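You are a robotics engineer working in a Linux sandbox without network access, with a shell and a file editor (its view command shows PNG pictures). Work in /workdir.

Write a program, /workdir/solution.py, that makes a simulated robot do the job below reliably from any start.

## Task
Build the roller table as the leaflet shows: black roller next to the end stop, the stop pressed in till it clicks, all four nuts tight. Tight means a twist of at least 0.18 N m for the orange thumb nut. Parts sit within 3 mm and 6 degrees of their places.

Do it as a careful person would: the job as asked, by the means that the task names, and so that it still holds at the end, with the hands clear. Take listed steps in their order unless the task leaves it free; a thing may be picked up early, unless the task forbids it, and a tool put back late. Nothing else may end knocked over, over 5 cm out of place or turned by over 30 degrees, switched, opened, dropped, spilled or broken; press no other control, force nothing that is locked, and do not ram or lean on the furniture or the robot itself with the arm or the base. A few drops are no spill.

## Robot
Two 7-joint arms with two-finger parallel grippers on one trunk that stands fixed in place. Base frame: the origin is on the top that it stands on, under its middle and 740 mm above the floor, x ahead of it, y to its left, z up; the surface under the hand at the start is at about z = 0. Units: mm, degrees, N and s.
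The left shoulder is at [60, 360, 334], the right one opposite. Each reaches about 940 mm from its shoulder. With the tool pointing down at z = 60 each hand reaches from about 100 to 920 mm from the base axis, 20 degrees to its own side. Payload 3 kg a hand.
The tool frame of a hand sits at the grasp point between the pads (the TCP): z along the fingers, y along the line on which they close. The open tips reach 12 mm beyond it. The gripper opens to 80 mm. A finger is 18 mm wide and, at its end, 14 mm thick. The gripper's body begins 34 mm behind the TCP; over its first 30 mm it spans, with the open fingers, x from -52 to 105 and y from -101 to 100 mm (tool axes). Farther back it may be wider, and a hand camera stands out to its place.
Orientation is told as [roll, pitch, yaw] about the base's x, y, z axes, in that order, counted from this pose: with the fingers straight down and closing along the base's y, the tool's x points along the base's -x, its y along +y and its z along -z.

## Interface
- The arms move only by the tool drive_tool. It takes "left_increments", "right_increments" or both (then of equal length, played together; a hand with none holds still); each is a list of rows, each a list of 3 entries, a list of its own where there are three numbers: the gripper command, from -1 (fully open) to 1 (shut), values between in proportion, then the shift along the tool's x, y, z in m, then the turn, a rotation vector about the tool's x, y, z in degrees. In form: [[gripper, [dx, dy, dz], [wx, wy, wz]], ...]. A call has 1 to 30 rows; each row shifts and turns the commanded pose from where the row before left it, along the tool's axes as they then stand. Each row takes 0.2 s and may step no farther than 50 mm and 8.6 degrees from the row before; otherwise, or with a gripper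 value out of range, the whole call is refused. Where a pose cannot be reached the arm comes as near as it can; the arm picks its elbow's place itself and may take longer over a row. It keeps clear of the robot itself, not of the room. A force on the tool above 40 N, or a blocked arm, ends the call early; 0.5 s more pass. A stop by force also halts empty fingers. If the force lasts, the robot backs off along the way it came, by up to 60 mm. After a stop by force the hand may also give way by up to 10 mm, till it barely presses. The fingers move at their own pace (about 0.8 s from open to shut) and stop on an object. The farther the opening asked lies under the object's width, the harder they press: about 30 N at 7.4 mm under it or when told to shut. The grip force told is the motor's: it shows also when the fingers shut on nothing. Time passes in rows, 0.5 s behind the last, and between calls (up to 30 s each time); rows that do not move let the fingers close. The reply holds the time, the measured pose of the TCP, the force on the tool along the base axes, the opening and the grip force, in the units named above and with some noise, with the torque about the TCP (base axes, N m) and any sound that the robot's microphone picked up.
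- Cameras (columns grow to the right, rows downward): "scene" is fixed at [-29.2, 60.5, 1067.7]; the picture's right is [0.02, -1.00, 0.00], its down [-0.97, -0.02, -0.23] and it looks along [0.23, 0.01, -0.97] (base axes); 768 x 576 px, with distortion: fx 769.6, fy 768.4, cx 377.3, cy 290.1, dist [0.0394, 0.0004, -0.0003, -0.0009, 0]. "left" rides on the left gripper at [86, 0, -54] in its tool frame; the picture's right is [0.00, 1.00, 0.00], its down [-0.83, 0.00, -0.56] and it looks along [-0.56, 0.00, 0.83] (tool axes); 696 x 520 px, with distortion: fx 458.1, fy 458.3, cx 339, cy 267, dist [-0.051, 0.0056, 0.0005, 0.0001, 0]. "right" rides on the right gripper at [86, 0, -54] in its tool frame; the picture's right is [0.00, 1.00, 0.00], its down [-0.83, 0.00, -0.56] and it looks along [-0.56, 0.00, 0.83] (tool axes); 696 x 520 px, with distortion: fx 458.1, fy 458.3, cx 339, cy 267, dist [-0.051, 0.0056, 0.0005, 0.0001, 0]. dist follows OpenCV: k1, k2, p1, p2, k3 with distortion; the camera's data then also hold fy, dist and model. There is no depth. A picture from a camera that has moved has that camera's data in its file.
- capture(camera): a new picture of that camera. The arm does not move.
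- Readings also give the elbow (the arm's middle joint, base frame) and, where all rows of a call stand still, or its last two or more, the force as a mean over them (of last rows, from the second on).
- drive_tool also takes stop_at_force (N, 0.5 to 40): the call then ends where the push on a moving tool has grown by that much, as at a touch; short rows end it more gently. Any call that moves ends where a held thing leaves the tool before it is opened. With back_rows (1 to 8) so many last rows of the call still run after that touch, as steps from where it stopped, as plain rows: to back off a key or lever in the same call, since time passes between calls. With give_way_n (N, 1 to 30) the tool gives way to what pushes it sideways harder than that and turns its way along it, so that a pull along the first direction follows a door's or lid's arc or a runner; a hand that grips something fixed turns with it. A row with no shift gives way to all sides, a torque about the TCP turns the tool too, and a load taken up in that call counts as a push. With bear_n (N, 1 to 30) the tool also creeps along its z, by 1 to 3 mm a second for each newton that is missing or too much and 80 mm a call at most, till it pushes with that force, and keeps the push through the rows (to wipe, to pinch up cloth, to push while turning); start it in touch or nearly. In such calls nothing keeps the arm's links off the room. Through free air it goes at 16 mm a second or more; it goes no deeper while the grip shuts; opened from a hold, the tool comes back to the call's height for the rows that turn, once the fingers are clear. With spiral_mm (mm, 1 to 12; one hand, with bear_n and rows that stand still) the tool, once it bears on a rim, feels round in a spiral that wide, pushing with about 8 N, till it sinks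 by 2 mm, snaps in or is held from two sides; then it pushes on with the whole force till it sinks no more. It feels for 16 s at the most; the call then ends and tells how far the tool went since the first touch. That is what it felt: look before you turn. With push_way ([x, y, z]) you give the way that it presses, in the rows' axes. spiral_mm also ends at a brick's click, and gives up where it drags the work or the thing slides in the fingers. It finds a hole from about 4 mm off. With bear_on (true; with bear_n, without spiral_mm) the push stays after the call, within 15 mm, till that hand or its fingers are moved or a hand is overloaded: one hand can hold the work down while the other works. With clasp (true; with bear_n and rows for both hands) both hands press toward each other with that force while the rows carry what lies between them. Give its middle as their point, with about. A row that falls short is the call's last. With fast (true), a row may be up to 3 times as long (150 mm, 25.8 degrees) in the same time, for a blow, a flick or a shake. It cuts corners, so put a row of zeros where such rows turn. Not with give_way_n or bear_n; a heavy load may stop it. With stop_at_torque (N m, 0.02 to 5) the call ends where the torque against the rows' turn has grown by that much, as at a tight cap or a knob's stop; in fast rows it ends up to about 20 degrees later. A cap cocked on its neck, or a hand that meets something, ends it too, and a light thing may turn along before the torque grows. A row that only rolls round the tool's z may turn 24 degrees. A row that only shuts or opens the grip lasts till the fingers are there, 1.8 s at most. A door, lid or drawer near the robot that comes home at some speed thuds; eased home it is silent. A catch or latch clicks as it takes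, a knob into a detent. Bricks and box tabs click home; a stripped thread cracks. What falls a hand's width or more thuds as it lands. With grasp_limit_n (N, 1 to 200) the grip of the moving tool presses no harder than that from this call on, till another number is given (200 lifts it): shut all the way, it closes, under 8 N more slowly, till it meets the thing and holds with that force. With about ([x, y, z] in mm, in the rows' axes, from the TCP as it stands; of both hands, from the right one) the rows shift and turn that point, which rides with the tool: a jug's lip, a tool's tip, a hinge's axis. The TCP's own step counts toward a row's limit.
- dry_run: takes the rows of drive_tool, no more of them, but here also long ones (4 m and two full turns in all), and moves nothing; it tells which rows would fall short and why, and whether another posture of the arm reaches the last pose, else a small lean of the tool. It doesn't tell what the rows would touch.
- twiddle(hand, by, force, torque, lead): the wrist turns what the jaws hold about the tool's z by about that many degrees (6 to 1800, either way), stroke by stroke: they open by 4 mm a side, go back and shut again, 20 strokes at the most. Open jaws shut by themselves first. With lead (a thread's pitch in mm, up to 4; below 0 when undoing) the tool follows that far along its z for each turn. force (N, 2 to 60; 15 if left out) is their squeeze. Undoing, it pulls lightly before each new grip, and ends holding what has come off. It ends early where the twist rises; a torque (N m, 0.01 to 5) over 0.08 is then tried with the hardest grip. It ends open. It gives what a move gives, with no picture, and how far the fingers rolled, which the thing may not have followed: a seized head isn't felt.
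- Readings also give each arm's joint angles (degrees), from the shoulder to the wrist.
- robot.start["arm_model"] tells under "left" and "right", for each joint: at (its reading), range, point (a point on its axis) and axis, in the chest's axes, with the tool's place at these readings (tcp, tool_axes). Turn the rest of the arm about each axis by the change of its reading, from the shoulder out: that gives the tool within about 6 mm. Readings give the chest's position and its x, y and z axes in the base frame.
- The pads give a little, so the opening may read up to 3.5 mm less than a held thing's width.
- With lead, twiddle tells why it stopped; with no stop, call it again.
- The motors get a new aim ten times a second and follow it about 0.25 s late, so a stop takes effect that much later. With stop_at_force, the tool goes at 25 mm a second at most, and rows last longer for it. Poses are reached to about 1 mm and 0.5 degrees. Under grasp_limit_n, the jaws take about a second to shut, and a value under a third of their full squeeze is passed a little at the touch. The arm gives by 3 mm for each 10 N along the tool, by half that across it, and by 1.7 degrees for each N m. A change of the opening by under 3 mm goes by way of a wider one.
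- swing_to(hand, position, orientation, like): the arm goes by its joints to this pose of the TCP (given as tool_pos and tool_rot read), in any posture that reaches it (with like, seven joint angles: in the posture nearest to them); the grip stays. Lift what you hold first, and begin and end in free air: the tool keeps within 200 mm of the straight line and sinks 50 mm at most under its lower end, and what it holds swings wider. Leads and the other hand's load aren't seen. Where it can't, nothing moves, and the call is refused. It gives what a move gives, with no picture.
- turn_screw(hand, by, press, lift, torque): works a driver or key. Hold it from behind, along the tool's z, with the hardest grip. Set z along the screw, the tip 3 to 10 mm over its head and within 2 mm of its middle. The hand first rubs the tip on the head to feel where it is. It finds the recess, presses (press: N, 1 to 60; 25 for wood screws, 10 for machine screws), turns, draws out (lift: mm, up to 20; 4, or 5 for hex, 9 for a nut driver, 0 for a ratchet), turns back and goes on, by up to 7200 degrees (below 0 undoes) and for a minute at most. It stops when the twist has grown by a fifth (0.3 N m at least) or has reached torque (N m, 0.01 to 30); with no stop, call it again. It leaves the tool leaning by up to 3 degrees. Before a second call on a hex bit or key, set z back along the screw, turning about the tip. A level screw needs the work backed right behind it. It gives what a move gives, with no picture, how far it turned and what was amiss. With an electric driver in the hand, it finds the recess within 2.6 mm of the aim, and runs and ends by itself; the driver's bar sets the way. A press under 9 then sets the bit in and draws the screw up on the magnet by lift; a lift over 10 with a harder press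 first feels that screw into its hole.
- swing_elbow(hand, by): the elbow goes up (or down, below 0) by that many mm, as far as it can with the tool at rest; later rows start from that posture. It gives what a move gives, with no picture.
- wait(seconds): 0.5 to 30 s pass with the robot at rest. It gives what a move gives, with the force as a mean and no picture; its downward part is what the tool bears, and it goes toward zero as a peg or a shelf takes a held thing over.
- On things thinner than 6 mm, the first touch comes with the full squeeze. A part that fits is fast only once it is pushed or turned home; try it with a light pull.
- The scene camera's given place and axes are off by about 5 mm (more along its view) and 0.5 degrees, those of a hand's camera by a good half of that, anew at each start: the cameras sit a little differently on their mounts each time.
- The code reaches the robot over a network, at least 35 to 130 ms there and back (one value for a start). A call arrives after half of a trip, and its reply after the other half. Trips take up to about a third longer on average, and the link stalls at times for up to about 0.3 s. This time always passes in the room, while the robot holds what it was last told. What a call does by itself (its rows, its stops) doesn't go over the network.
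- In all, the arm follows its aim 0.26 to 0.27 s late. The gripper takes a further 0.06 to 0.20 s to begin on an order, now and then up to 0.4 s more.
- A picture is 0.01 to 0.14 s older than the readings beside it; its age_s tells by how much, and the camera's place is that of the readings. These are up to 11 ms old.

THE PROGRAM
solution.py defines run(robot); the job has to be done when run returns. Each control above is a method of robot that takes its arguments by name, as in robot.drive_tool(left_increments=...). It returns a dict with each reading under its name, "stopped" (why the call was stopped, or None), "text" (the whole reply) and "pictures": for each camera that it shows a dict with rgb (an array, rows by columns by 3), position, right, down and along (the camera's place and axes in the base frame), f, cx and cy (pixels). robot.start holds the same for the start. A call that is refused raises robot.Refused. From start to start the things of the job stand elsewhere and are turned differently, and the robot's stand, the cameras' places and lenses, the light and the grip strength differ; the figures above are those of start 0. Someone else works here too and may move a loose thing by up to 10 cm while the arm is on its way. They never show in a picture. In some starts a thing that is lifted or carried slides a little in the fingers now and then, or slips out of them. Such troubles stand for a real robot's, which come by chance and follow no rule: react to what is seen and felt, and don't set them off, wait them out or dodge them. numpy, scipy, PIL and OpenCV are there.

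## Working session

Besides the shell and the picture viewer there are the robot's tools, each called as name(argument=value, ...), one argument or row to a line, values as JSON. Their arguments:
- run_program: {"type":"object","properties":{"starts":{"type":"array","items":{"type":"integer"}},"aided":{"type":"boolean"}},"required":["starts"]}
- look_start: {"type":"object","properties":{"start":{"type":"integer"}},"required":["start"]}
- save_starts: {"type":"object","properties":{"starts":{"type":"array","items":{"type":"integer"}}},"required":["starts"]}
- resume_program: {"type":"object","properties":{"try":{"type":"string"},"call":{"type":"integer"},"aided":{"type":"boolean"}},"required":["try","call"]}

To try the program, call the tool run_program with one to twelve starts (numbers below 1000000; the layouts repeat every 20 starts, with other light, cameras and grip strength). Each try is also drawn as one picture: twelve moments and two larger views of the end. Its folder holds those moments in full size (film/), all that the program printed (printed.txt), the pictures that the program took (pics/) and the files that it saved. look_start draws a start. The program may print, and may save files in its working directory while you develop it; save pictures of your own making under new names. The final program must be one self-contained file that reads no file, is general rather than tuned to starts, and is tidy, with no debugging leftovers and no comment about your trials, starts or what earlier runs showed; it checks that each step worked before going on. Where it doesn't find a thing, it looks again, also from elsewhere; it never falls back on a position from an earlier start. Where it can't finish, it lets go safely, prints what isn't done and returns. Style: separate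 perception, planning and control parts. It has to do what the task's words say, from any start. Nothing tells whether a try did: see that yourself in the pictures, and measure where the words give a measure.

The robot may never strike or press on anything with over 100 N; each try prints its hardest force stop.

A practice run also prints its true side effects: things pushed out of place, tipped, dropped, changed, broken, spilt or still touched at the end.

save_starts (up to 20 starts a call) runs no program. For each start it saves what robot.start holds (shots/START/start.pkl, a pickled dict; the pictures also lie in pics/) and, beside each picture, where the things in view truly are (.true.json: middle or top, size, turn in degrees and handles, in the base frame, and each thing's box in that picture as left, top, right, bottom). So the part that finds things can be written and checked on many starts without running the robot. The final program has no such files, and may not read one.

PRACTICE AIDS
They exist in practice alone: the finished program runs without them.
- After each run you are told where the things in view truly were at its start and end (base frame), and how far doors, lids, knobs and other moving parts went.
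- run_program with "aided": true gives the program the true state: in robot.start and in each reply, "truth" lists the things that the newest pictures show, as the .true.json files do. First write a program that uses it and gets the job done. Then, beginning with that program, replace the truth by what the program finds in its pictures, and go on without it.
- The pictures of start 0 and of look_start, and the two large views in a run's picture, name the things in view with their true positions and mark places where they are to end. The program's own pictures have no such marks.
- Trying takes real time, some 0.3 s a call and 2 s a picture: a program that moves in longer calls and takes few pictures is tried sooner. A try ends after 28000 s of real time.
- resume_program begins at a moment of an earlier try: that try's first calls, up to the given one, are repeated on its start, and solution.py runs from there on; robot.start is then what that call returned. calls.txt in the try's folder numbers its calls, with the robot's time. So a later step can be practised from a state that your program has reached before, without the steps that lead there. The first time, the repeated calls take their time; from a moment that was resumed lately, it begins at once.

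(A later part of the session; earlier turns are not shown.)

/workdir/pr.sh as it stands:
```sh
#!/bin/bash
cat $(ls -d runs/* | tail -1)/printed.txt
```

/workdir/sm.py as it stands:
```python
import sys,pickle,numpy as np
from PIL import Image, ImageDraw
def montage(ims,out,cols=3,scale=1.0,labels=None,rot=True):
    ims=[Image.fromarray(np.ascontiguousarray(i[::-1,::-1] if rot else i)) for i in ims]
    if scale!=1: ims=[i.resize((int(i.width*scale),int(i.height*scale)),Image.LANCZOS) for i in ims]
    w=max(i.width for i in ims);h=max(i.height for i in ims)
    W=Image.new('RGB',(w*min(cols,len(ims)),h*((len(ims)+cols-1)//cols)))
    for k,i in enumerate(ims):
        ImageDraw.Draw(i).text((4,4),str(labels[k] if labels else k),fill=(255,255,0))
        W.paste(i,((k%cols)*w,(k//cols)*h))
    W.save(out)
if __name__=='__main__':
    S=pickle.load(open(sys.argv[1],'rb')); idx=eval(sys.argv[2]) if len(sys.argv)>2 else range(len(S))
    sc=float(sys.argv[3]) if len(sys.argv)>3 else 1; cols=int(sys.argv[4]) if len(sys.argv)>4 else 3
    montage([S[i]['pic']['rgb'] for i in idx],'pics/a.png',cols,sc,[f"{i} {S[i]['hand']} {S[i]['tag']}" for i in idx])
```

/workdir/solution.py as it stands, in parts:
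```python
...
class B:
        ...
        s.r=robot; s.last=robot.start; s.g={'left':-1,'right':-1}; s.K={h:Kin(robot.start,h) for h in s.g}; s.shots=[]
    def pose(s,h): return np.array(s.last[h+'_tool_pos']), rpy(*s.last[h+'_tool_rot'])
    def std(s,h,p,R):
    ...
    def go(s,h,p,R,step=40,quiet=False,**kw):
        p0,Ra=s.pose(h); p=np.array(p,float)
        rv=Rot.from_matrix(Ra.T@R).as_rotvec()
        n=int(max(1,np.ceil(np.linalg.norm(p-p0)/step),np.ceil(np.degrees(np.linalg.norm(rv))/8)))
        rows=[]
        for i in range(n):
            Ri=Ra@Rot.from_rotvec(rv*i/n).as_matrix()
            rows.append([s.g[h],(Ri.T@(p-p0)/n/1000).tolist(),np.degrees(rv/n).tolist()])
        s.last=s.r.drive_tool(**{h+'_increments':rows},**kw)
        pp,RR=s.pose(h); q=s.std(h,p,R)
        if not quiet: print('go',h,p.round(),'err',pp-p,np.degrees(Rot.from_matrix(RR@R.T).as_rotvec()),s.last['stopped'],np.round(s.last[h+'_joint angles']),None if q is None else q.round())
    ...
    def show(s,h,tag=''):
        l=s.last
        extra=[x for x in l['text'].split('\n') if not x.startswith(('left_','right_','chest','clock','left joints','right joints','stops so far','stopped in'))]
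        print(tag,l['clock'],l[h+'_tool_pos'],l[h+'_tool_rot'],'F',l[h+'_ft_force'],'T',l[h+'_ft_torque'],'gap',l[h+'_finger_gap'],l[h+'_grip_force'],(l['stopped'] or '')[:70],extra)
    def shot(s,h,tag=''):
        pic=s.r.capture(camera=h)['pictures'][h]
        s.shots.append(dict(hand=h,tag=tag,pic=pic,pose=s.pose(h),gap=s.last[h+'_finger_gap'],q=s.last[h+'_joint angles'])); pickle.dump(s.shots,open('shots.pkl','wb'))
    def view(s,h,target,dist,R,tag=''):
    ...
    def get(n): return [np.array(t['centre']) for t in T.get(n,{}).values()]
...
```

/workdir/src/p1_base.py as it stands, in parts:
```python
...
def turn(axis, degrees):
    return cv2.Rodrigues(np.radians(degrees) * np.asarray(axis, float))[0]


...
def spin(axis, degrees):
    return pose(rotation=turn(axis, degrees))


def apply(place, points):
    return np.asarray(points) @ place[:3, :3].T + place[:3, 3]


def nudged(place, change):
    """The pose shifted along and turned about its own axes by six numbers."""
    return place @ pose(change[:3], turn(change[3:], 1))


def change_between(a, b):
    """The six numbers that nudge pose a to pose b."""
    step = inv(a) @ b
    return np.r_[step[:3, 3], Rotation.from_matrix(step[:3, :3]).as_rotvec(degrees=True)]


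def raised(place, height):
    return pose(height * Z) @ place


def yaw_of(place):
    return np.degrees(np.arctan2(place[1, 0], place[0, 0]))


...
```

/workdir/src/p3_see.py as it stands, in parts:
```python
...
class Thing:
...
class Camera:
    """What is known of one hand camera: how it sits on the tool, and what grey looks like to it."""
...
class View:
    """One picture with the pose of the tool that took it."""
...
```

View /workdir/pics/a.png

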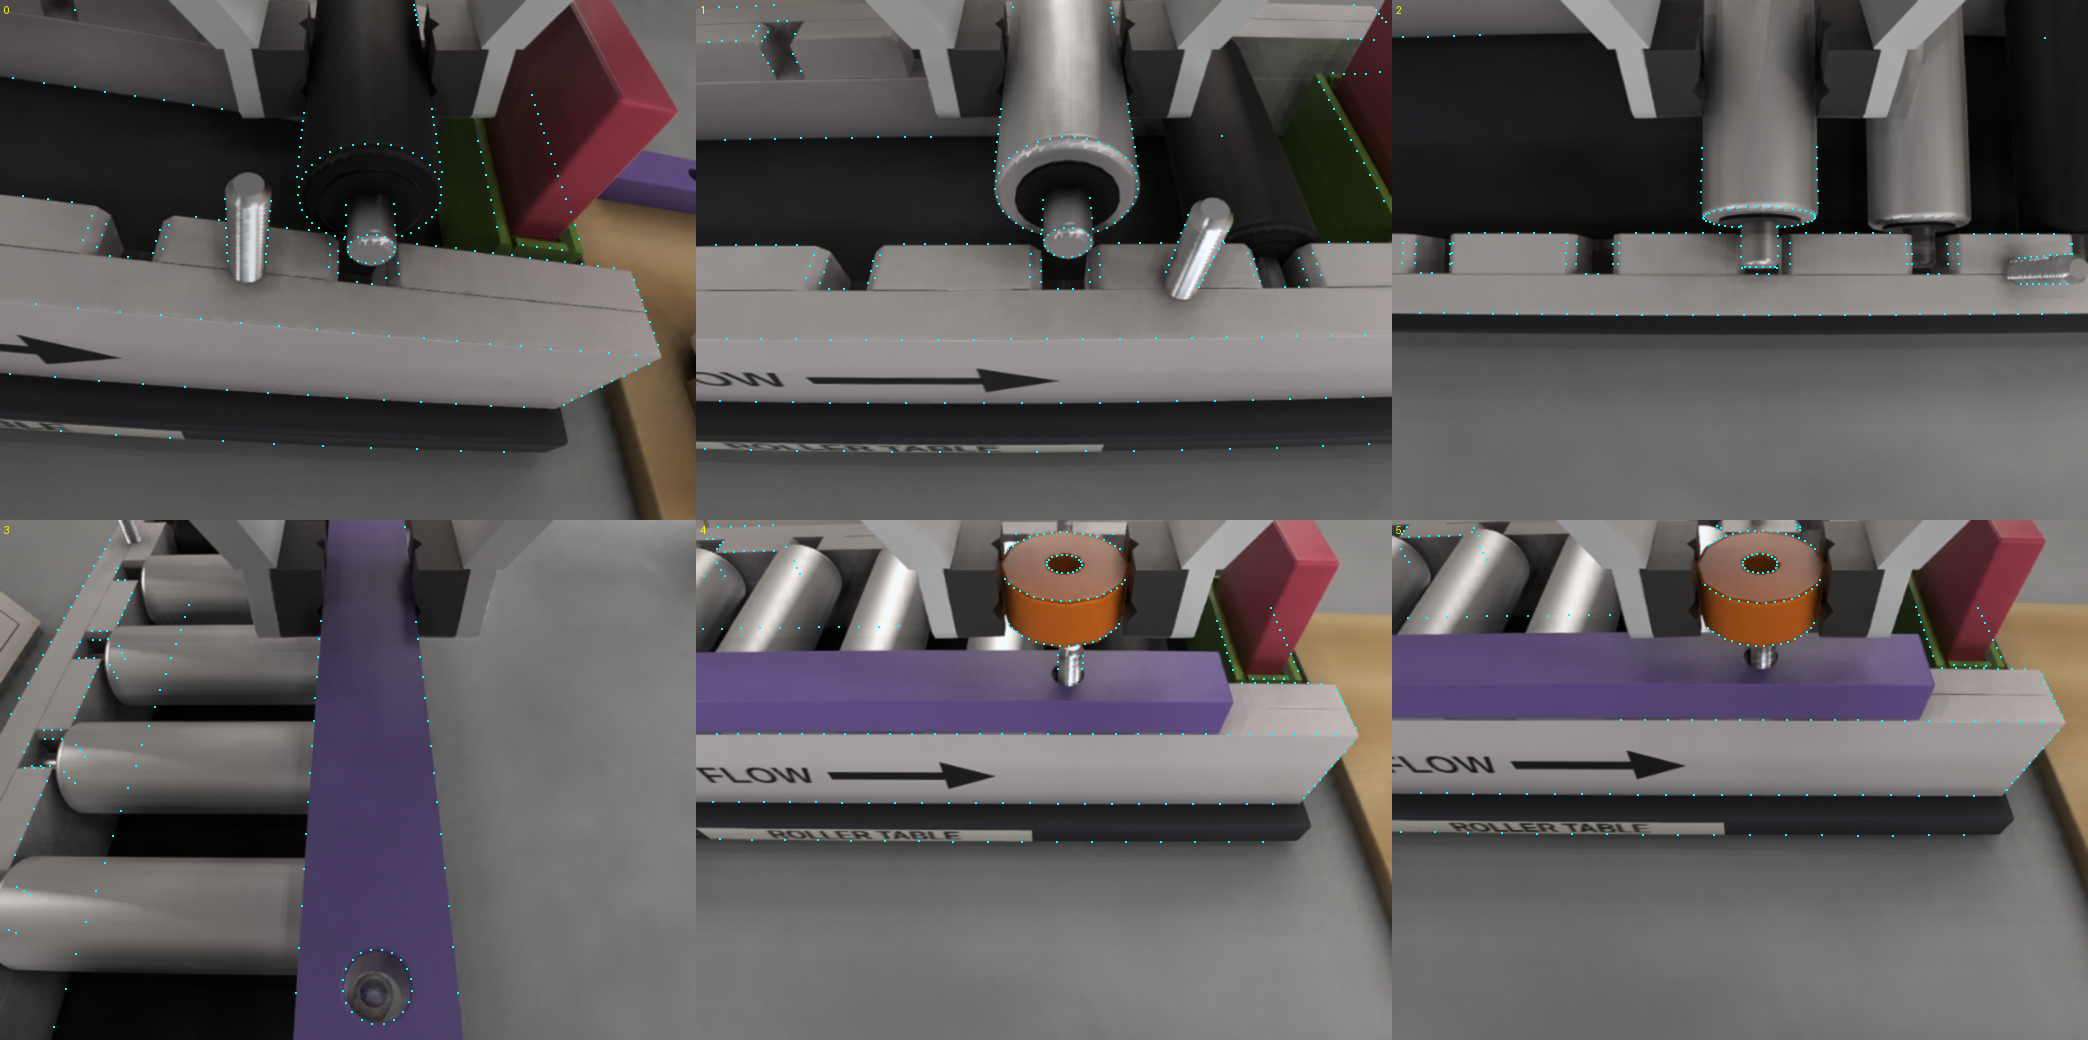

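```bash
cd /workdir; cat > exp_head.py <<'E'

import pickle
np.set_printoptions(precision=2,suppress=True,linewidth=200)
DOWN=np.diag([-1.,1,-1])
def tp(p,r,pi,y): return pose(p,Rotation.from_euler('xyz',[r,pi,y],degrees=True).as_matrix()@DOWN)
class A:
    def __init__(s,robot,h,gap=80):
        s.r=robot; s.h=h; s.last=robot.start; s.g=1-gap/40; s.cam=Camera(); s.shots=[]; s.cam.grey=np.array([125,122,118.])
        s.cam.mount=nudged(CAMERA_MOUNT,np.array({'left':[2.67,.39,2.09,.12,-.03,.01],'right':[2.64,1.12,4.27,-.36,.05,-.02]}[h]))
    @property
    def tool(s): return tp(s.last[s.h+'_tool_pos'],*s.last[s.h+'_tool_rot'])
    def show(s,tag=''):
        l=s.last;h=s.h
        extra=[x for x in l['text'].split('\n') if not x.startswith(('left_','right_','chest','clock','left joints','right joints','stops so far','stopped in'))]
        print(tag,l['clock'],l[h+'_tool_pos'],l[h+'_tool_rot'],'F',l[h+'_ft_force'],'T',l[h+'_ft_torque'],'gap',l[h+'_finger_gap'],l[h+'_grip_force'],(l['stopped'] or '')[:90],extra)
    def go(s,*Ts,step=40,tstep=8,tag=None,**kw):
        rows=[]; a=s.tool
        for b in Ts:
            d=change_between(a,b); n=int(max(1,np.ceil(norm(d[:3])/step),np.ceil(norm(d[3:])/tstep)))
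            for i in range(n): rows.append([s.g,(turn(d[3:],-i/n)@d[:3]/n/1000).tolist(),(d[3:]/n).tolist()])
            a=b
        s.rows(rows,tag,**kw)
    def rows(s,rows,tag=None,**kw):
        s.last=s.r.drive_tool(**{s.h+'_increments':rows},**kw)
        if tag is not None: s.show(tag)
    def grip(s,gap,tag=None,**kw):
        s.g=1-gap/40; s.rows([[s.g,[0,0,0],[0,0,0]]],tag,**kw)
    def look(s,tag=''):
        pic=s.r.capture(camera=s.h)['pictures'][s.h]; T=s.tool; gap=s.last[s.h+'_finger_gap']
        s.shots.append(dict(hand=s.h,tag=tag,pic=pic,pose=(T[:3,3],T[:3,:3]),gap=gap)); pickle.dump(s.shots,open('shots.pkl','wb'))
        return View(pic,s.cam,T,gap)
E
cat > mk.sh <<'E'
#!/bin/bash
cat src/p1_*.py src/p2_*.py src/p3_*.py exp_head.py $1 > solution.py
E
chmod +x mk.sh
cat > e1.py <<'E'
def run(robot):
    a=A(robot,'left',0); a.last=robot.wait(seconds=0.5); a.show()
    F=at(296.75,124.16+15.5,0,-90.37); held=pose((0,0,4),turn(X,180))
    def measure(tag):
        nonlocal F
        v=a.look(tag); h=fit(NUT,v.tool@held,[v],(2,.3,1,0,2,0)); oth=[Thing(NUT,h.place),Thing(RAIL,F@at(0,-44,56))]
        f=fit(FRAME,F,[v],(4,4,0,0,0,2),oth); F=f.place
        print(tag,'held',change_between(v.tool@held,h.place),'nut in frame',(inv(F)@h.place)[:3,3],'frame',F[:3,3],yaw_of(F)); return h.place
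    measure('hover')
    S=apply(F,(80,-44,0))
    goal=tp([S[0],S[1],87],0,0,0)
    for k in range(4):
        a.go(pose((2,2,3))@goal,goal); e=a.tool[:3,3]-goal[:3,3]; print('err',e)
        if norm(e[:2])<0.25: break
    measure('centred')
    a.go(raised(a.tool,-10),step=1,stop_at_force=3,tag='down'); measure('touch')
    a.rows([[1,[0,0,0],[0,0,0]]]*5,'bear',bear_n=5); measure('bear')
    for k in range(3):
        a.rows([[1,[0,0,0],[0,0,10]]]*4,'turn',bear_n=5)
    measure('turned')
    a.go(raised(a.tool,3),step=0.5,stop_at_force=3,tag='pull')
    a.look('pulled')
E
./mk.sh e1.py
```

```text
(no output)
```

resume_program(
  try="005_start0",
  call=154,
)

```text
start 0: the program ran to its end; ended at 187 s after 16 calls; force stops 1, the hardest at 40 N; side effects: outfeed nut2 is still touched; picture: runs/008_start0/film.png
truly, at the start (base frame, mm): roller table frame middle [297.0, 126.0, 36.0], turned -90.0 degrees; silver roller middle [271.0, 537.0, 21.0], turned -90.0 degrees; silver roller middle [270.0, 473.0, 21.0], turned -90.0 degrees; silver roller middle [270.0, 409.0, 21.0], turned -90.0 degrees; silver roller middle [270.0, 345.0, 21.0], turned -90.0 degrees; silver roller middle [232.0, -79.0, 21.0], turned -90.0 degrees; black brake roller middle [232.0, -139.0, 21.0], turned -90.0 degrees; purple guide rail middle [336.0, 441.0, 14.0], turned -90.0 degrees; purple guide rail middle [330.0, -180.0, 14.0], turned -90.0 degrees; orange thumb nut middle [206.0, -234.0, 16.0], turned -90.0 degrees; orange thumb nut middle [206.0, -289.0, 16.0], turned -90.0 degrees; orange thumb nut middle [262.0, -234.0, 16.0], turned -90.0 degrees; orange thumb nut middle [262.0, -289.0, 16.0], turned -90.0 degrees; pink end stop middle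 [234.0, -185.0, 33.0], turned -90.0 degrees; leaflet middle [513.0, 252.0, 133.0], turned -93.0 degrees; right parts board of the roller table middle [264.0, -179.0, 8.0], turned -90.0 degrees
truly, at the end (base frame, mm): roller table frame middle [296.0, 126.0, 36.0], turned -91.0 degrees; silver roller middle [270.0, 345.0, 21.0], turned -90.0 degrees; silver roller middle [234.0, -87.0, 21.0], turned -90.0 degrees; black brake roller middle [295.0, 41.0, 41.0], turned -91.0 degrees; purple guide rail middle [331.0, -183.0, 14.0], turned -90.0 degrees; orange thumb nut middle [207.0, -238.0, 16.0], turned -90.0 degrees; orange thumb nut middle [207.0, -293.0, 16.0], turned -90.0 degrees; orange thumb nut middle [251.0, 61.0, 75.0], turned 150.0 degrees; orange thumb nut middle [264.0, -297.0, 16.0], turned -90.0 degrees; pink end stop middle [295.0, -2.0, 56.0], turned -91.0 degrees; right parts board of the roller table middle [266.0, -187.0, 8.0], turned -90.0 degrees; green cloth middle [458.0, -706.0, 15.0]; leaflet middle [513.0, 252.0, 133.0], turned -93.0 degrees; blue cloth middle [241.0, -758.0, 18.0]; left parts board of the roller table middle [270.0, 441.0, 8.0], turned -90.0 degrees
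 173.0 [252.4, 49.9, 75.0] [-0.2, -0.1, -0.5] F [0.5, 0.2, 4.2] T [0.03, -0.01, 0.01] gap 25.4 29.8  []
hover held [ 1.24  0.16  0.09 -0.    0.6  -0.  ] nut in frame [ 90.16 -45.09  71.09] frame [296.96 139.54  -0.  ] -90.44904733582031
err [-0.33 -0.09  0.  ]
err [ 0.77 -0.09 -0.1 ]
err [-0.13 -0.19  0.1 ]
centred held [ 1.3   0.08  0.13 -0.    0.42  0.  ] nut in frame [ 81.27 -45.72  83.23] frame [297.28 140.5   -0.  ] -90.48360262070314
down 179.2 [252.1, 59.9, 79.4] [-0.2, 0.3, -0.3] F [1.1, 0.1, -0.1] T [-0.03, 0.0, 0.0] gap 25.3 29.6 stopped in row 11 (left hand): the force on the tool changed by as much as was asked; the  []
touch held [ 2.42  0.09  0.25 -0.   -2.2   0.  ] nut in frame [ 80.85 -46.53  75.67] frame [296.85 140.27  -0.  ] -90.46992996342361
bear 181.0 [251.4, 60.8, 77.6] [-0.1, 0.2, -0.2] F [2.3, -2.0, -6.1] T [-0.01, -0.07, -0.02] gap 25.2 29.9  []
bear held [ 1.4  -0.16 -0.63  0.    0.32 -0.  ] nut in frame [ 80.   -45.53  72.98] frame [296.38 140.47  -0.  ] -90.62163588968461
turn 182.6 [251.4, 60.8, 77.5] [-0.1, 0.1, -40.2] F [1.4, -2.1, -7.5] T [0.0, 0.0, 0.01] gap 25.2 30.3  []
turn 184.0 [251.2, 60.9, 77.4] [-0.1, 0.1, -80.3] F [-0.1, 3.5, 0.5] T [-0.08, 0.03, 0.01] gap 25.2 30.5  []
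turn 185.4 [251.2, 60.9, 77.3] [-0.2, -0.1, -120.2] F [0.4, 0.2, -0.3] T [0.02, -0.02, -0.02] gap 25.2 30.5  []
turned held [ 1.96 -0.   -0.37  0.    1.28  0.  ] nut in frame [ 78.35 -43.26  72.93] frame [296.38 140.4   -0.  ] -90.69834644347172
pull 186.9 [251.2, 60.9, 77.3] [-0.2, -0.1, -120.1] F [-0.2, 0.4, 0.4] T [0.06, 0.0, 0.05] gap 25.2 29.7 stopped in row 4 (left hand): the force on the tool changed by as much as was asked; the c []
```

```bash
cd /workdir; python3 sm.py runs/008_start0/shots.pkl "range(6)" 0.8 3; tail -22 runs/008_start0/calls.txt | head -10
```

```text
149 166.4 s drive_tool
150 168.6 s drive_tool
151 169.5 s drive_tool
152 170.3 s drive_tool
153 171.1 s drive_tool
154 171.9 s drive_tool
155 173.0 s wait
156 173.1 s capture
157 174.4 s drive_tool
158 175.4 s drive_tool
```

View /workdir/pics/a.png

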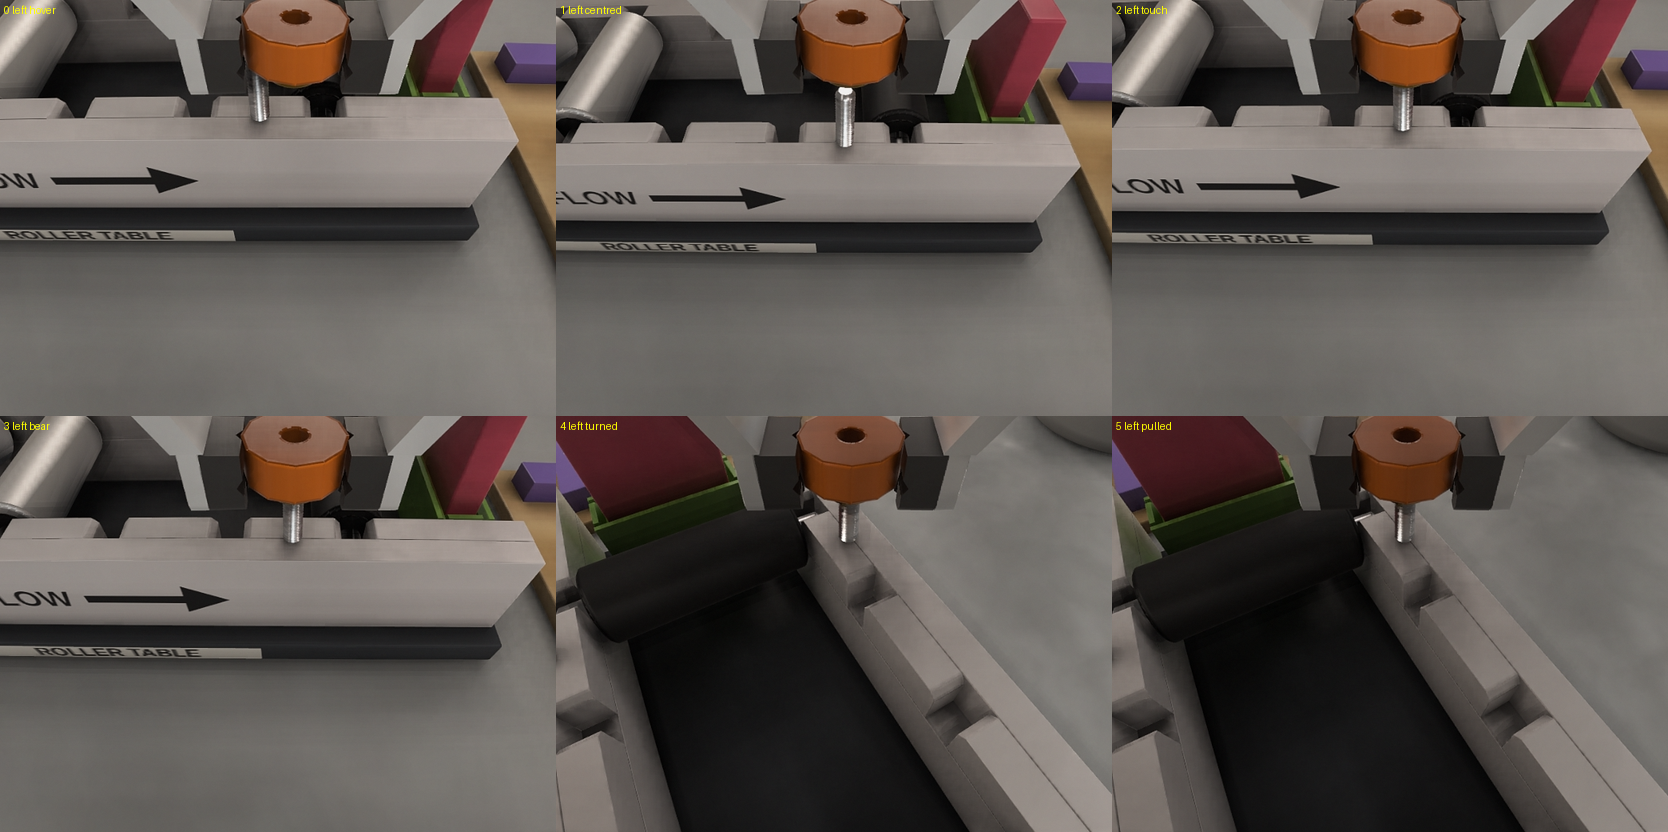

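```bash
cd /workdir; cat > e1.py <<'E'
def run(robot):
    a=A(robot,'left',0); a.last=robot.wait(seconds=0.5); a.show()
    F=at(296.75,124.16+15.5,0,-90.37); held=pose((0,0,0),turn(X,180))
    def measure(tag):
        nonlocal F
        v=a.look(tag); h=fit(NUT,v.tool@held,[v],(4,.3,4,0,2,0)); oth=[Thing(NUT,h.place)]
        f=fit(FRAME,F,[v],(6,6,0,0,0,4),oth); F=f.place
        print(tag,'held',change_between(v.tool@held,h.place),'nut in frame',(inv(F)@h.place)[:3,3],'frame',F[:3,3],yaw_of(F)); return h.place
    a.go(raised(a.tool,12))
    N=measure('hover')
    S=apply(F,(80,-44,0)); off=a.tool[:3,3]-N[:3,3]
    goal=tp([S[0]+off[0],S[1]+off[1],84],0,0,0)
    for k in range(4):
        a.go(pose((2,2,3))@goal,goal); e=a.tool[:3,3]-goal[:3,3]; print('err',e)
        if norm(e[:2])<0.25: break
    measure('centred')
    a.go(raised(a.tool,-10),step=1,stop_at_force=3,tag='down'); measure('touch')
    a.rows([[1,[0,0,0],[0,0,0]]]*5,'bear',bear_n=5); measure('bear')
    a.rows([[1,[0,0,0],[0,0,20]]]*4,'turn',bear_n=4)
    for k in range(5):
        a.last=robot.twiddle(hand='left',by=1800,force=15,torque=.25,lead=1); a.show('tw'); print(a.last['text'][:300]); measure('tw')
        if a.last['stopped']: break
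E
./mk.sh e1.py
```

```text
(no output)
```

resume_program(
  try="005_start0",
  call=154,
)

```text
start 0: the program ran to its end; ended at 345 s after 19 calls; force stops 0; side effects: none; picture: runs/009_start0/film.png
truly, at the start (base frame, mm): roller table frame middle [297.0, 126.0, 36.0], turned -90.0 degrees; silver roller middle [271.0, 537.0, 21.0], turned -90.0 degrees; silver roller middle [270.0, 473.0, 21.0], turned -90.0 degrees; silver roller middle [270.0, 409.0, 21.0], turned -90.0 degrees; silver roller middle [270.0, 345.0, 21.0], turned -90.0 degrees; silver roller middle [232.0, -79.0, 21.0], turned -90.0 degrees; black brake roller middle [232.0, -139.0, 21.0], turned -90.0 degrees; purple guide rail middle [336.0, 441.0, 14.0], turned -90.0 degrees; purple guide rail middle [330.0, -180.0, 14.0], turned -90.0 degrees; orange thumb nut middle [206.0, -234.0, 16.0], turned -90.0 degrees; orange thumb nut middle [206.0, -289.0, 16.0], turned -90.0 degrees; orange thumb nut middle [262.0, -234.0, 16.0], turned -90.0 degrees; orange thumb nut middle [262.0, -289.0, 16.0], turned -90.0 degrees; pink end stop middle [234.0, -185.0, 33.0], turned -90.0 degrees; leaflet middle [513.0, 252.0, 133.0], turned -93.0 degrees; right parts board of the roller table middle [264.0, -179.0, 8.0], turned -90.0 degrees
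truly, at the end (base frame, mm): roller table frame middle [296.0, 126.0, 36.0], turned -91.0 degrees; silver roller middle [271.0, 537.0, 21.0], turned -90.0 degrees; silver roller middle [296.0, 200.0, 52.0], turned -88.0 degrees; silver roller middle [298.0, 160.0, 41.0], turned -91.0 degrees; silver roller middle [270.0, 345.0, 21.0], turned -90.0 degrees; silver roller middle [234.0, -87.0, 21.0], turned -90.0 degrees; black brake roller middle [295.0, 40.0, 41.0], turned -91.0 degrees; purple guide rail middle [336.0, 441.0, 14.0], turned -90.0 degrees; purple guide rail middle [331.0, -183.0, 14.0], turned -90.0 degrees; orange thumb nut middle [207.0, -238.0, 16.0], turned -90.0 degrees; orange thumb nut middle [207.0, -293.0, 16.0], turned -90.0 degrees; orange thumb nut middle [252.0, 60.0, 69.0], turned -90.0 degrees; orange thumb nut middle [264.0, -297.0, 16.0], turned -90.0 degrees; pink end stop middle [295.0, -2.0, 56.0], turned -91.0 degrees; right parts board of the roller table middle [266.0, -187.0, 8.0], turned -90.0 degrees; green cloth middle [458.0, -706.0, 15.0]
253.9, 60.4, 79.7] [0.2, 0.0, 0.1] F [-0.6, -0.7, 0.6] T [-0.03, 0.03, 0.0] gap 25.3 31.2 stopped in row 6 (left hand): the force on the tool changed by as much as was asked; the c []
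touch held [ 0.52 -0.01  1.14 -0.   -1.89  0.  ] nut in frame [ 79.68 -42.89  80.84] frame [296.7  139.86  -0.  ] -90.31167361604567
bear 181.6 [253.0, 60.0, 77.6] [0.1, 0.0, 0.0] F [-6.9, 0.9, 13.4] T [0.0, 0.01, -0.01] gap 25.2 29.8  []
bear held [ 0.73 -0.31  0.69 -0.    0.11  0.  ] nut in frame [ 79.92 -44.36  78.29] frame [297.17 139.92  -0.  ] -90.38727976355143
turn 183.3 [252.7, 59.6, 77.4] [0.0, 0.0, -80.0] F [-4.8, -0.4, 6.9] T [0.0, -0.03, -0.01] gap 25.2 30.2  []
tw 246.8 [252.3, 60.4, 75.6] [-0.3, 0.4, 119.9] F [1.4, -0.1, 1.3] T [0.05, -0.01, 0.0] gap 39.8 0.1  ['fingers rolled: 1060.0', 'strokes: 7']
clock: 246.8
left_tool_pos: [252.3, 60.4, 75.6]
left_tool_rot: [-0.3, 0.4, 119.9]
left_ft_force: [1.4, -0.1, 1.3]
left_mean force: [-0.26, 0.02, -0.19]
left_ft_torque: [0.05, -0.01, 0.0]
left_finger_gap: 39.8
left_grip_force: 0.1
left_joint angles: [-73.8, -7.4, 137.1, 162.8, 22.4, 12.3, -198.4]
lef
tw held [-0.19 -0.24 -1.   -0.    0.    0.  ] nut in frame [ 79.57 -44.29  74.6 ] frame [296.97 139.62  -0.  ] -90.487994879771
tw 309.7 [252.1, 59.8, 73.4] [-0.1, 0.8, 119.2] F [0.5, 0.6, -0.8] T [0.0, 0.01, 0.03] gap 40.6 0.0  ['fingers rolled: 900.0', 'strokes: 6']
clock: 309.7
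left_tool_pos: [252.1, 59.8, 73.4]
left_tool_rot: [-0.1, 0.8, 119.2]
left_ft_force: [0.5, 0.6, -0.8]
left_mean force: [0.09, -0.02, 0.22]
left_ft_torque: [0.0, 0.01, 0.03]
left_finger_gap: 40.6
left_grip_force: 0.0
left_joint angles: [-73.5, -8.3, 137.9, 162.5, 27.6, 11.8, -203.0]
left_
tw held [-0.77 -0.24 -1.18 -0.    0.39  0.  ] nut in frame [ 79.51 -44.39  72.21] frame [296.69 139.41  -0.  ] -90.56158157306956
tw 345.4 [252.5, 59.7, 72.5] [-0.6, -0.6, -24.9] F [-0.8, -0.9, 0.5] T [-0.01, 0.01, -0.01] gap 39.9 0.0 the twist at the wrist rose to the torque asked for ['fingers rolled: 204.0', 'strokes: 4', 'stopped: the twist at the wrist rose to the torque asked for']
clock: 345.4
left_tool_pos: [252.5, 59.7, 72.5]
left_tool_rot: [-0.6, -0.6, -24.9]
left_ft_force: [-0.8, -0.9, 0.5]
left_mean force: [-0.1, 0.0, 0.03]
left_ft_torque: [-0.01, 0.01, -0.01]
left_finger_gap: 39.9
left_grip_force: 0.0
left_joint angles: [-35.8, -30.9, 108.7, 157.0, 70.7, 30.9, -16.6]
le
tw held [ 1.2  -0.17 -0.01 -0.   -0.91 -0.  ] nut in frame [ 79.67 -44.59  72.47] frame [296.9  139.56  -0.  ] -90.60075772978495
```

```bash
cd /workdir; python3 - <<'E'
s=open('e1.py').read()
s=s[:s.index("    for k in range(5):\n        a.last=robot.twiddle")]
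s+='''    c=a.tool[:3,3].copy(); z0=c[2]; total=80
    def tq(n=3): 
        t=[]
        for i in range(n): a.last=robot.wait(seconds=0.5); t.append(a.last['left_ft_torque'][2])
        return np.round(t,2)
    def back():
        a.grip(33); y=yaw_of(a.tool@spin(Y,180)); n=int(np.ceil((65-y)/24))
        a.rows([[a.g,[0,0,0],[0,0,-(65-y)/n]]]*n)
        a.go(tp([c[0],c[1],z0-(total-80)/360],0,0,65))
    for k in range(24):
        back(); p=a.tool[:3,3]-c; a.grip(0); y0=a.last['left_tool_rot'][2]; f=a.last['left_ft_force']
        if total<1850: a.rows([[1,[0,0,0],[0,0,24]]]*6,stop_at_torque=0.12)
        else: a.rows([[1,[0,0,0],[0,0,6]]]*24,stop_at_torque=0.08)
        total+=y0-a.last['left_tool_rot'][2]; print(k,a.last['clock'],round(total),p,f,a.last['left_ft_force'],a.last['left_ft_torque'],a.last['left_finger_gap'],(a.last['stopped'] or '')[:60])
        if a.last['stopped'] and total>1850: break
    print(tq()); measure('seat')
    for k in range(14):
        a.rows([[1,[0,0,0],[0,0,2]]]*2); t=tq(); print(a.last['left_tool_rot'],t,a.last['left_ft_force'],a.last['left_finger_gap'],a.last.get('heard'))
        if abs(t.mean())>0.42: break
    measure('tight'); a.grip(35,'open'); measure('open')
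    a.grip(0)
    for k in range(8):
        a.rows([[1,[0,0,0],[0,0,1]]]*2); t=tq(2); print(a.last['left_tool_rot'],t)
        if abs(t.mean())>0.4: break
    measure('again')
'''
open('e2.py','w').write(s)
E
./mk.sh e2.py
```

```text
(no output)
```

resume_program(
  try="005_start0",
  call=154,
)

```text
start 0: the program ran to its end; ended at 383 s after 174 calls; force stops 0; side effects: outfeed nut2 is still touched; picture: runs/010_start0/film.png
truly, at the start (base frame, mm): roller table frame middle [297.0, 126.0, 36.0], turned -90.0 degrees; silver roller middle [271.0, 537.0, 21.0], turned -90.0 degrees; silver roller middle [270.0, 473.0, 21.0], turned -90.0 degrees; silver roller middle [270.0, 409.0, 21.0], turned -90.0 degrees; silver roller middle [270.0, 345.0, 21.0], turned -90.0 degrees; silver roller middle [232.0, -79.0, 21.0], turned -90.0 degrees; black brake roller middle [232.0, -139.0, 21.0], turned -90.0 degrees; purple guide rail middle [336.0, 441.0, 14.0], turned -90.0 degrees; purple guide rail middle [330.0, -180.0, 14.0], turned -90.0 degrees; orange thumb nut middle [206.0, -234.0, 16.0], turned -90.0 degrees; orange thumb nut middle [206.0, -289.0, 16.0], turned -90.0 degrees; orange thumb nut middle [262.0, -234.0, 16.0], turned -90.0 degrees; orange thumb nut middle [262.0, -289.0, 16.0], turned -90.0 degrees; pink end stop middle [234.0, -185.0, 33.0], turned -90.0 degrees; leaflet middle [513.0, 252.0, 133.0], turned -93.0 degrees; right parts board of the roller table middle [264.0, -179.0, 8.0], turned -90.0 degrees
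truly, at the end (base frame, mm): roller table frame middle [297.0, 126.0, 36.0], turned -91.0 degrees; silver roller middle [298.0, 160.0, 41.0], turned -90.0 degrees; silver roller middle [234.0, -87.0, 21.0], turned -90.0 degrees; black brake roller middle [295.0, 40.0, 41.0], turned -90.0 degrees; purple guide rail middle [331.0, -183.0, 14.0], turned -90.0 degrees; orange thumb nut middle [207.0, -238.0, 16.0], turned -90.0 degrees; orange thumb nut middle [207.0, -293.0, 16.0], turned -90.0 degrees; orange thumb nut middle [252.0, 60.0, 69.0], turned -90.0 degrees; orange thumb nut middle [264.0, -297.0, 16.0], turned -90.0 degrees; pink end stop middle [295.0, -2.0, 56.0], turned -91.0 degrees; right parts board of the roller table middle [266.0, -187.0, 8.0], turned -90.0 degrees; green cloth middle [458.0, -706.0, 15.0]; leaflet middle [513.0, 252.0, 133.0], turned -93.0 degrees; blue cloth middle [241.0, -758.0, 18.0]
, 0.01] 24.7 
8 244.4 1378 [-0.2 -0.3 -3.1] [-2.8, 1.6, 0.5] [-0.2, 2.9, -0.2] [0.06, -0.03, -0.02] 25.2 
9 251.2 1522 [ 0.1  0.  -3.1] [-2.5, 0.9, -0.3] [0.7, -0.2, 0.2] [0.05, -0.04, 0.0] 25.1 
10 258.3 1666 [ 0.   0.2 -4.3] [-2.0, 0.7, -0.5] [-5.0, 4.6, 0.7] [0.02, 0.0, 0.0] 24.7 
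11 265.3 1811 [ 0.1  0.5 -4.7] [-1.9, 1.0, -0.3] [-1.7, 3.0, -0.1] [0.22, -0.1, -0.02] 23.6 
12 272.7 1955 [ 0.2  0.  -4.7] [-2.7, 1.1, 0.0] [-1.5, 4.2, 2.2] [0.06, -0.05, 0.0] 24.3 
13 284.0 2099 [-1.3 -0.2 -5.3] [0.6, -0.5, -0.4] [0.5, 3.9, 1.8] [0.0, -0.01, 0.02] 25.0 
14 291.4 2139 [-0.1  0.  -5.5] [-1.9, 1.1, 0.1] [0.5, 0.7, -0.1] [-0.04, -0.07, 0.02] 25.1 stopped in row 8 (left hand): the torque grew by the amount 
[-0.04 -0.04 -0.01]
seat held [-0.3  -0.13  0.45 -0.    0.34  0.  ] nut in frame [ 79.98 -44.37  72.55] frame [297.04 139.6    0.  ] -90.53344677889687
[-0.3, 0.1, 20.8] [0.08 0.09 0.1 ] [-0.3, -0.1, 0.4] 25.1 None
[-0.3, 0.1, 17.0] [0.14 0.19 0.13] [-0.7, 0.2, 1.0] 25.1 None
[-0.3, 0.1, 13.2] [0.21 0.19 0.17] [-0.2, 0.0, 0.5] 25.1 None
[-0.3, 0.1, 9.3] [0.18 0.14 0.16] [0.5, 0.1, 0.5] 25.1 None
[-0.3, 0.1, 5.2] [0.2  0.25 0.2 ] [-0.2, 0.0, -0.5] 25.1 None
[-0.2, 0.1, 1.1] [0.22 0.18 0.17] [-0.2, -0.3, 0.9] 25.2 None
[-0.2, 0.1, -2.8] [0.18 0.16 0.23] [0.5, -0.6, 0.3] 25.1 None
[-0.2, 0.1, -7.0] [0.11 0.09 0.08] [-0.3, -0.4, 0.7] 25.0 None
[-0.2, 0.1, -11.0] [0.07 0.09 0.09] [1.7, -0.4, 0.3] 24.9 None
[-0.1, 0.1, -15.0] [ 0.02 -0.03  0.  ] [-1.9, 1.0, -0.1] 24.2 None
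[-0.3, 0.0, -19.5] [-0.1  -0.1  -0.09] [0.9, -0.7, -0.3] 23.6 None
[-0.3, 0.0, -22.6] [0.22 0.28 0.27] [1.3, -1.0, 1.7] 23.4 None
[-0.1, 0.0, -26.7] [0.38 0.33 0.32] [-0.7, -0.7, 1.9] 23.8 None
[0.1, -0.1, -30.7] [0.28 0.26 0.24] [2.6, 1.9, 2.1] 24.2 None
tight held [ 0.07 -0.32  0.65  0.    0.04  0.  ] nut in frame [ 79.7  -44.31  72.35] frame [297.02 139.91  -0.  ] -90.51249098246386
open 356.2 [251.9, 60.3, 71.7] [0.1, -0.1, -31.2] F [-0.2, -0.3, 0.5] T [-0.01, -0.01, -0.02] gap 35.2 0.2  []
open held [ 0.17 -0.27  0.57 -0.   -1.68  0.  ] nut in frame [ 79.76 -44.43  72.27] frame [297.05 139.97  -0.  ] -90.52071707583102
[0.1, -0.2, -32.7] [0.34 0.32]
[0.2, -0.2, -34.7] [0.26 0.32]
[0.1, -0.2, -36.9] [0.19 0.21]
[-0.1, -0.2, -38.7] [0.3  0.24]
[0.1, -0.2, -40.7] [0.23 0.2 ]
[0.1, -0.3, -42.9] [0.2  0.19]
[0.1, 0.1, -45.1] [0.16 0.15]
[0.0, -0.2, -47.1] [0.23 0.22]
again held [-0.1  -0.23  0.34  0.   -0.61 -0.  ] nut in frame [ 80.05 -44.03  72.04] frame [296.84 139.69  -0.  ] -90.5570237328007
```

```bash
cd /workdir; ./pr.sh | cut -c1-220
```

```text
 173.0 [252.4, 49.9, 75.0] [-0.2, -0.1, -0.5] F [0.5, 0.2, 4.2] T [0.03, -0.01, 0.01] gap 25.4 29.8  []
hover held [ 0.46  0.05  1.14 -0.   -1.72 -0.  ] nut in frame [ 89.92 -44.67  88.14] frame [296.89 139.89  -0.  ] -90.37707043411683
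err [-0.13 -0.12  0.3 ]
centred held [ 0.52  0.01  1.15 -0.   -1.77  0.  ] nut in frame [ 80.03 -44.21  85.45] frame [296.91 139.82  -0.  ] -90.37226590091561
down 177.5 [252.5, 59.7, 77.7] [0.0, 0.3, 0.0] F [-0.1, -0.1, -0.8] T [-0.06, -0.02, 0.0] gap 25.0 30.1 stopped in row 9 (left hand): the force on the tool changed by as much as was asked; the c []
touch held [ 0.3  -0.1   0.16 -0.   -2.68 -0.  ] nut in frame [ 80.01 -44.26  77.86] frame [296.95 139.53  -0.  ] -90.3560391190225
bear 179.3 [252.4, 59.8, 77.7] [0.0, 0.3, 0.0] F [-0.2, 0.0, -0.8] T [0.02, -0.01, -0.03] gap 25.0 30.3  []
bear held [ 0.35 -0.11  0.21 -0.   -2.56  0.  ] nut in frame [ 80.02 -44.31  77.91] frame [296.96 139.6   -0.  ] -90.43006747667509
turn 181.2 [252.3, 59.6, 77.4] [-0.2, 0.4, -80.2] F [-5.7, 4.0, 8.9] T [0.02, -0.01, -0.01] gap 25.0 30.0  []
0 188.4 224 [0.  0.5 0.1] [0.3, 0.5, 0.0] [-3.3, -1.7, -0.5] [-0.01, 0.01, 0.02] 24.8 
1 195.2 369 [0.2 0.5 0.1] [-1.3, 0.8, 0.4] [0.0, 5.3, 3.2] [0.09, -0.03, -0.04] 23.7 
2 202.5 513 [-0.4 -0.6 -1.7] [-1.4, 1.3, -0.6] [-1.9, 8.1, 3.6] [0.04, 0.01, 0.03] 24.7 
3 209.6 657 [-0.4 -0.2 -1.1] [-1.4, 0.4, 0.4] [0.1, 1.0, -0.1] [0.02, -0.04, -0.01] 25.1 
4 216.2 801 [ 0.   0.1 -1.3] [0.4, -0.2, 0.3] [-0.9, 0.8, 1.5] [-0.02, -0.16, 0.0] 24.9 
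5 223.3 946 [ 0.  -0.1 -1.6] [-0.4, 0.7, 0.0] [0.0, 5.1, 1.8] [0.02, -0.01, -0.01] 24.4 
6 230.5 1090 [ 1.   0.5 -2. ] [-4.3, 0.8, 0.7] [1.1, 3.5, 0.4] [0.0, -0.04, -0.04] 23.5 
7 237.8 1234 [-0.6 -0.1 -2.4] [1.6, -0.5, -0.2] [1.4, 1.4, -1.0] [-0.03, 0.01, 0.01] 24.7 
8 244.4 1378 [-0.2 -0.3 -3.1] [-2.8, 1.6, 0.5] [-0.2, 2.9, -0.2] [0.06, -0.03, -0.02] 25.2 
9 251.2 1522 [ 0.1  0.  -3.1] [-2.5, 0.9, -0.3] [0.7, -0.2, 0.2] [0.05, -0.04, 0.0] 25.1 
10 258.3 1666 [ 0.   0.2 -4.3] [-2.0, 0.7, -0.5] [-5.0, 4.6, 0.7] [0.02, 0.0, 0.0] 24.7 
11 265.3 1811 [ 0.1  0.5 -4.7] [-1.9, 1.0, -0.3] [-1.7, 3.0, -0.1] [0.22, -0.1, -0.02] 23.6 
12 272.7 1955 [ 0.2  0.  -4.7] [-2.7, 1.1, 0.0] [-1.5, 4.2, 2.2] [0.06, -0.05, 0.0] 24.3 
13 284.0 2099 [-1.3 -0.2 -5.3] [0.6, -0.5, -0.4] [0.5, 3.9, 1.8] [0.0, -0.01, 0.02] 25.0 
14 291.4 2139 [-0.1  0.  -5.5] [-1.9, 1.1, 0.1] [0.5, 0.7, -0.1] [-0.04, -0.07, 0.02] 25.1 stopped in row 8 (left hand): the torque grew by the amount 
[-0.04 -0.04 -0.01]
seat held [-0.3  -0.13  0.45 -0.    0.34  0.  ] nut in frame [ 79.98 -44.37  72.55] frame [297.04 139.6    0.  ] -90.53344677889687
[-0.3, 0.1, 20.8] [0.08 0.09 0.1 ] [-0.3, -0.1, 0.4] 25.1 None
[-0.3, 0.1, 17.0] [0.14 0.19 0.13] [-0.7, 0.2, 1.0] 25.1 None
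[-0.3, 0.1, 13.2] [0.21 0.19 0.17] [-0.2, 0.0, 0.5] 25.1 None
[-0.3, 0.1, 9.3] [0.18 0.14 0.16] [0.5, 0.1, 0.5] 25.1 None
[-0.3, 0.1, 5.2] [0.2  0.25 0.2 ] [-0.2, 0.0, -0.5] 25.1 None
[-0.2, 0.1, 1.1] [0.22 0.18 0.17] [-0.2, -0.3, 0.9] 25.2 None
[-0.2, 0.1, -2.8] [0.18 0.16 0.23] [0.5, -0.6, 0.3] 25.1 None
[-0.2, 0.1, -7.0] [0.11 0.09 0.08] [-0.3, -0.4, 0.7] 25.0 None
[-0.2, 0.1, -11.0] [0.07 0.09 0.09] [1.7, -0.4, 0.3] 24.9 None
[-0.1, 0.1, -15.0] [ 0.02 -0.03  0.  ] [-1.9, 1.0, -0.1] 24.2 None
[-0.3, 0.0, -19.5] [-0.1  -0.1  -0.09] [0.9, -0.7, -0.3] 23.6 None
[-0.3, 0.0, -22.6] [0.22 0.28 0.27] [1.3, -1.0, 1.7] 23.4 None
[-0.1, 0.0, -26.7] [0.38 0.33 0.32] [-0.7, -0.7, 1.9] 23.8 None
[0.1, -0.1, -30.7] [0.28 0.26 0.24] [2.6, 1.9, 2.1] 24.2 None
tight held [ 0.07 -0.32  0.65  0.    0.04  0.  ] nut in frame [ 79.7  -44.31  72.35] frame [297.02 139.91  -0.  ] -90.51249098246386
open 356.2 [251.9, 60.3, 71.7] [0.1, -0.1, -31.2] F [-0.2, -0.3, 0.5] T [-0.01, -0.01, -0.02] gap 35.2 0.2  []
open held [ 0.17 -0.27  0.57 -0.   -1.68  0.  ] nut in frame [ 79.76 -44.43  72.27] frame [297.05 139.97  -0.  ] -90.52071707583102
[0.1, -0.2, -32.7] [0.34 0.32]
[0.2, -0.2, -34.7] [0.26 0.32]
[0.1, -0.2, -36.9] [0.19 0.21]
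[-0.1, -0.2, -38.7] [0.3  0.24]
[0.1, -0.2, -40.7] [0.23 0.2 ]
[0.1, -0.3, -42.9] [0.2  0.19]
[0.1, 0.1, -45.1] [0.16 0.15]
[0.0, -0.2, -47.1] [0.23 0.22]
again held [-0.1  -0.23  0.34  0.   -0.61 -0.  ] nut in frame [ 80.05 -44.03  72.04] frame [296.84 139.69  -0.  ] -90.5570237328007
```

```bash
cd /workdir; ls runs/010_start0/film runs/007_start6/film; grep -c . runs/010_start0/printed.txt; grep -i -E "crack|heard" runs/010_start0/printed.txt
```

```text
runs/007_start6/film:
00_0s.png
01_6s.png
02_6s.png
03_12s.png
04_18s.png
05_25s.png
06_25s.png
07_31s.png
08_37s.png
09_42s.png
10_42s.png
11_42s.png

runs/010_start0/film:
00_171s.png
01_181s.png
02_203s.png
03_213s.png
04_225s.png
05_251s.png
06_265s.png
07_299s.png
08_315s.png
09_332s.png
10_369s.png
11_383s.png
52
```

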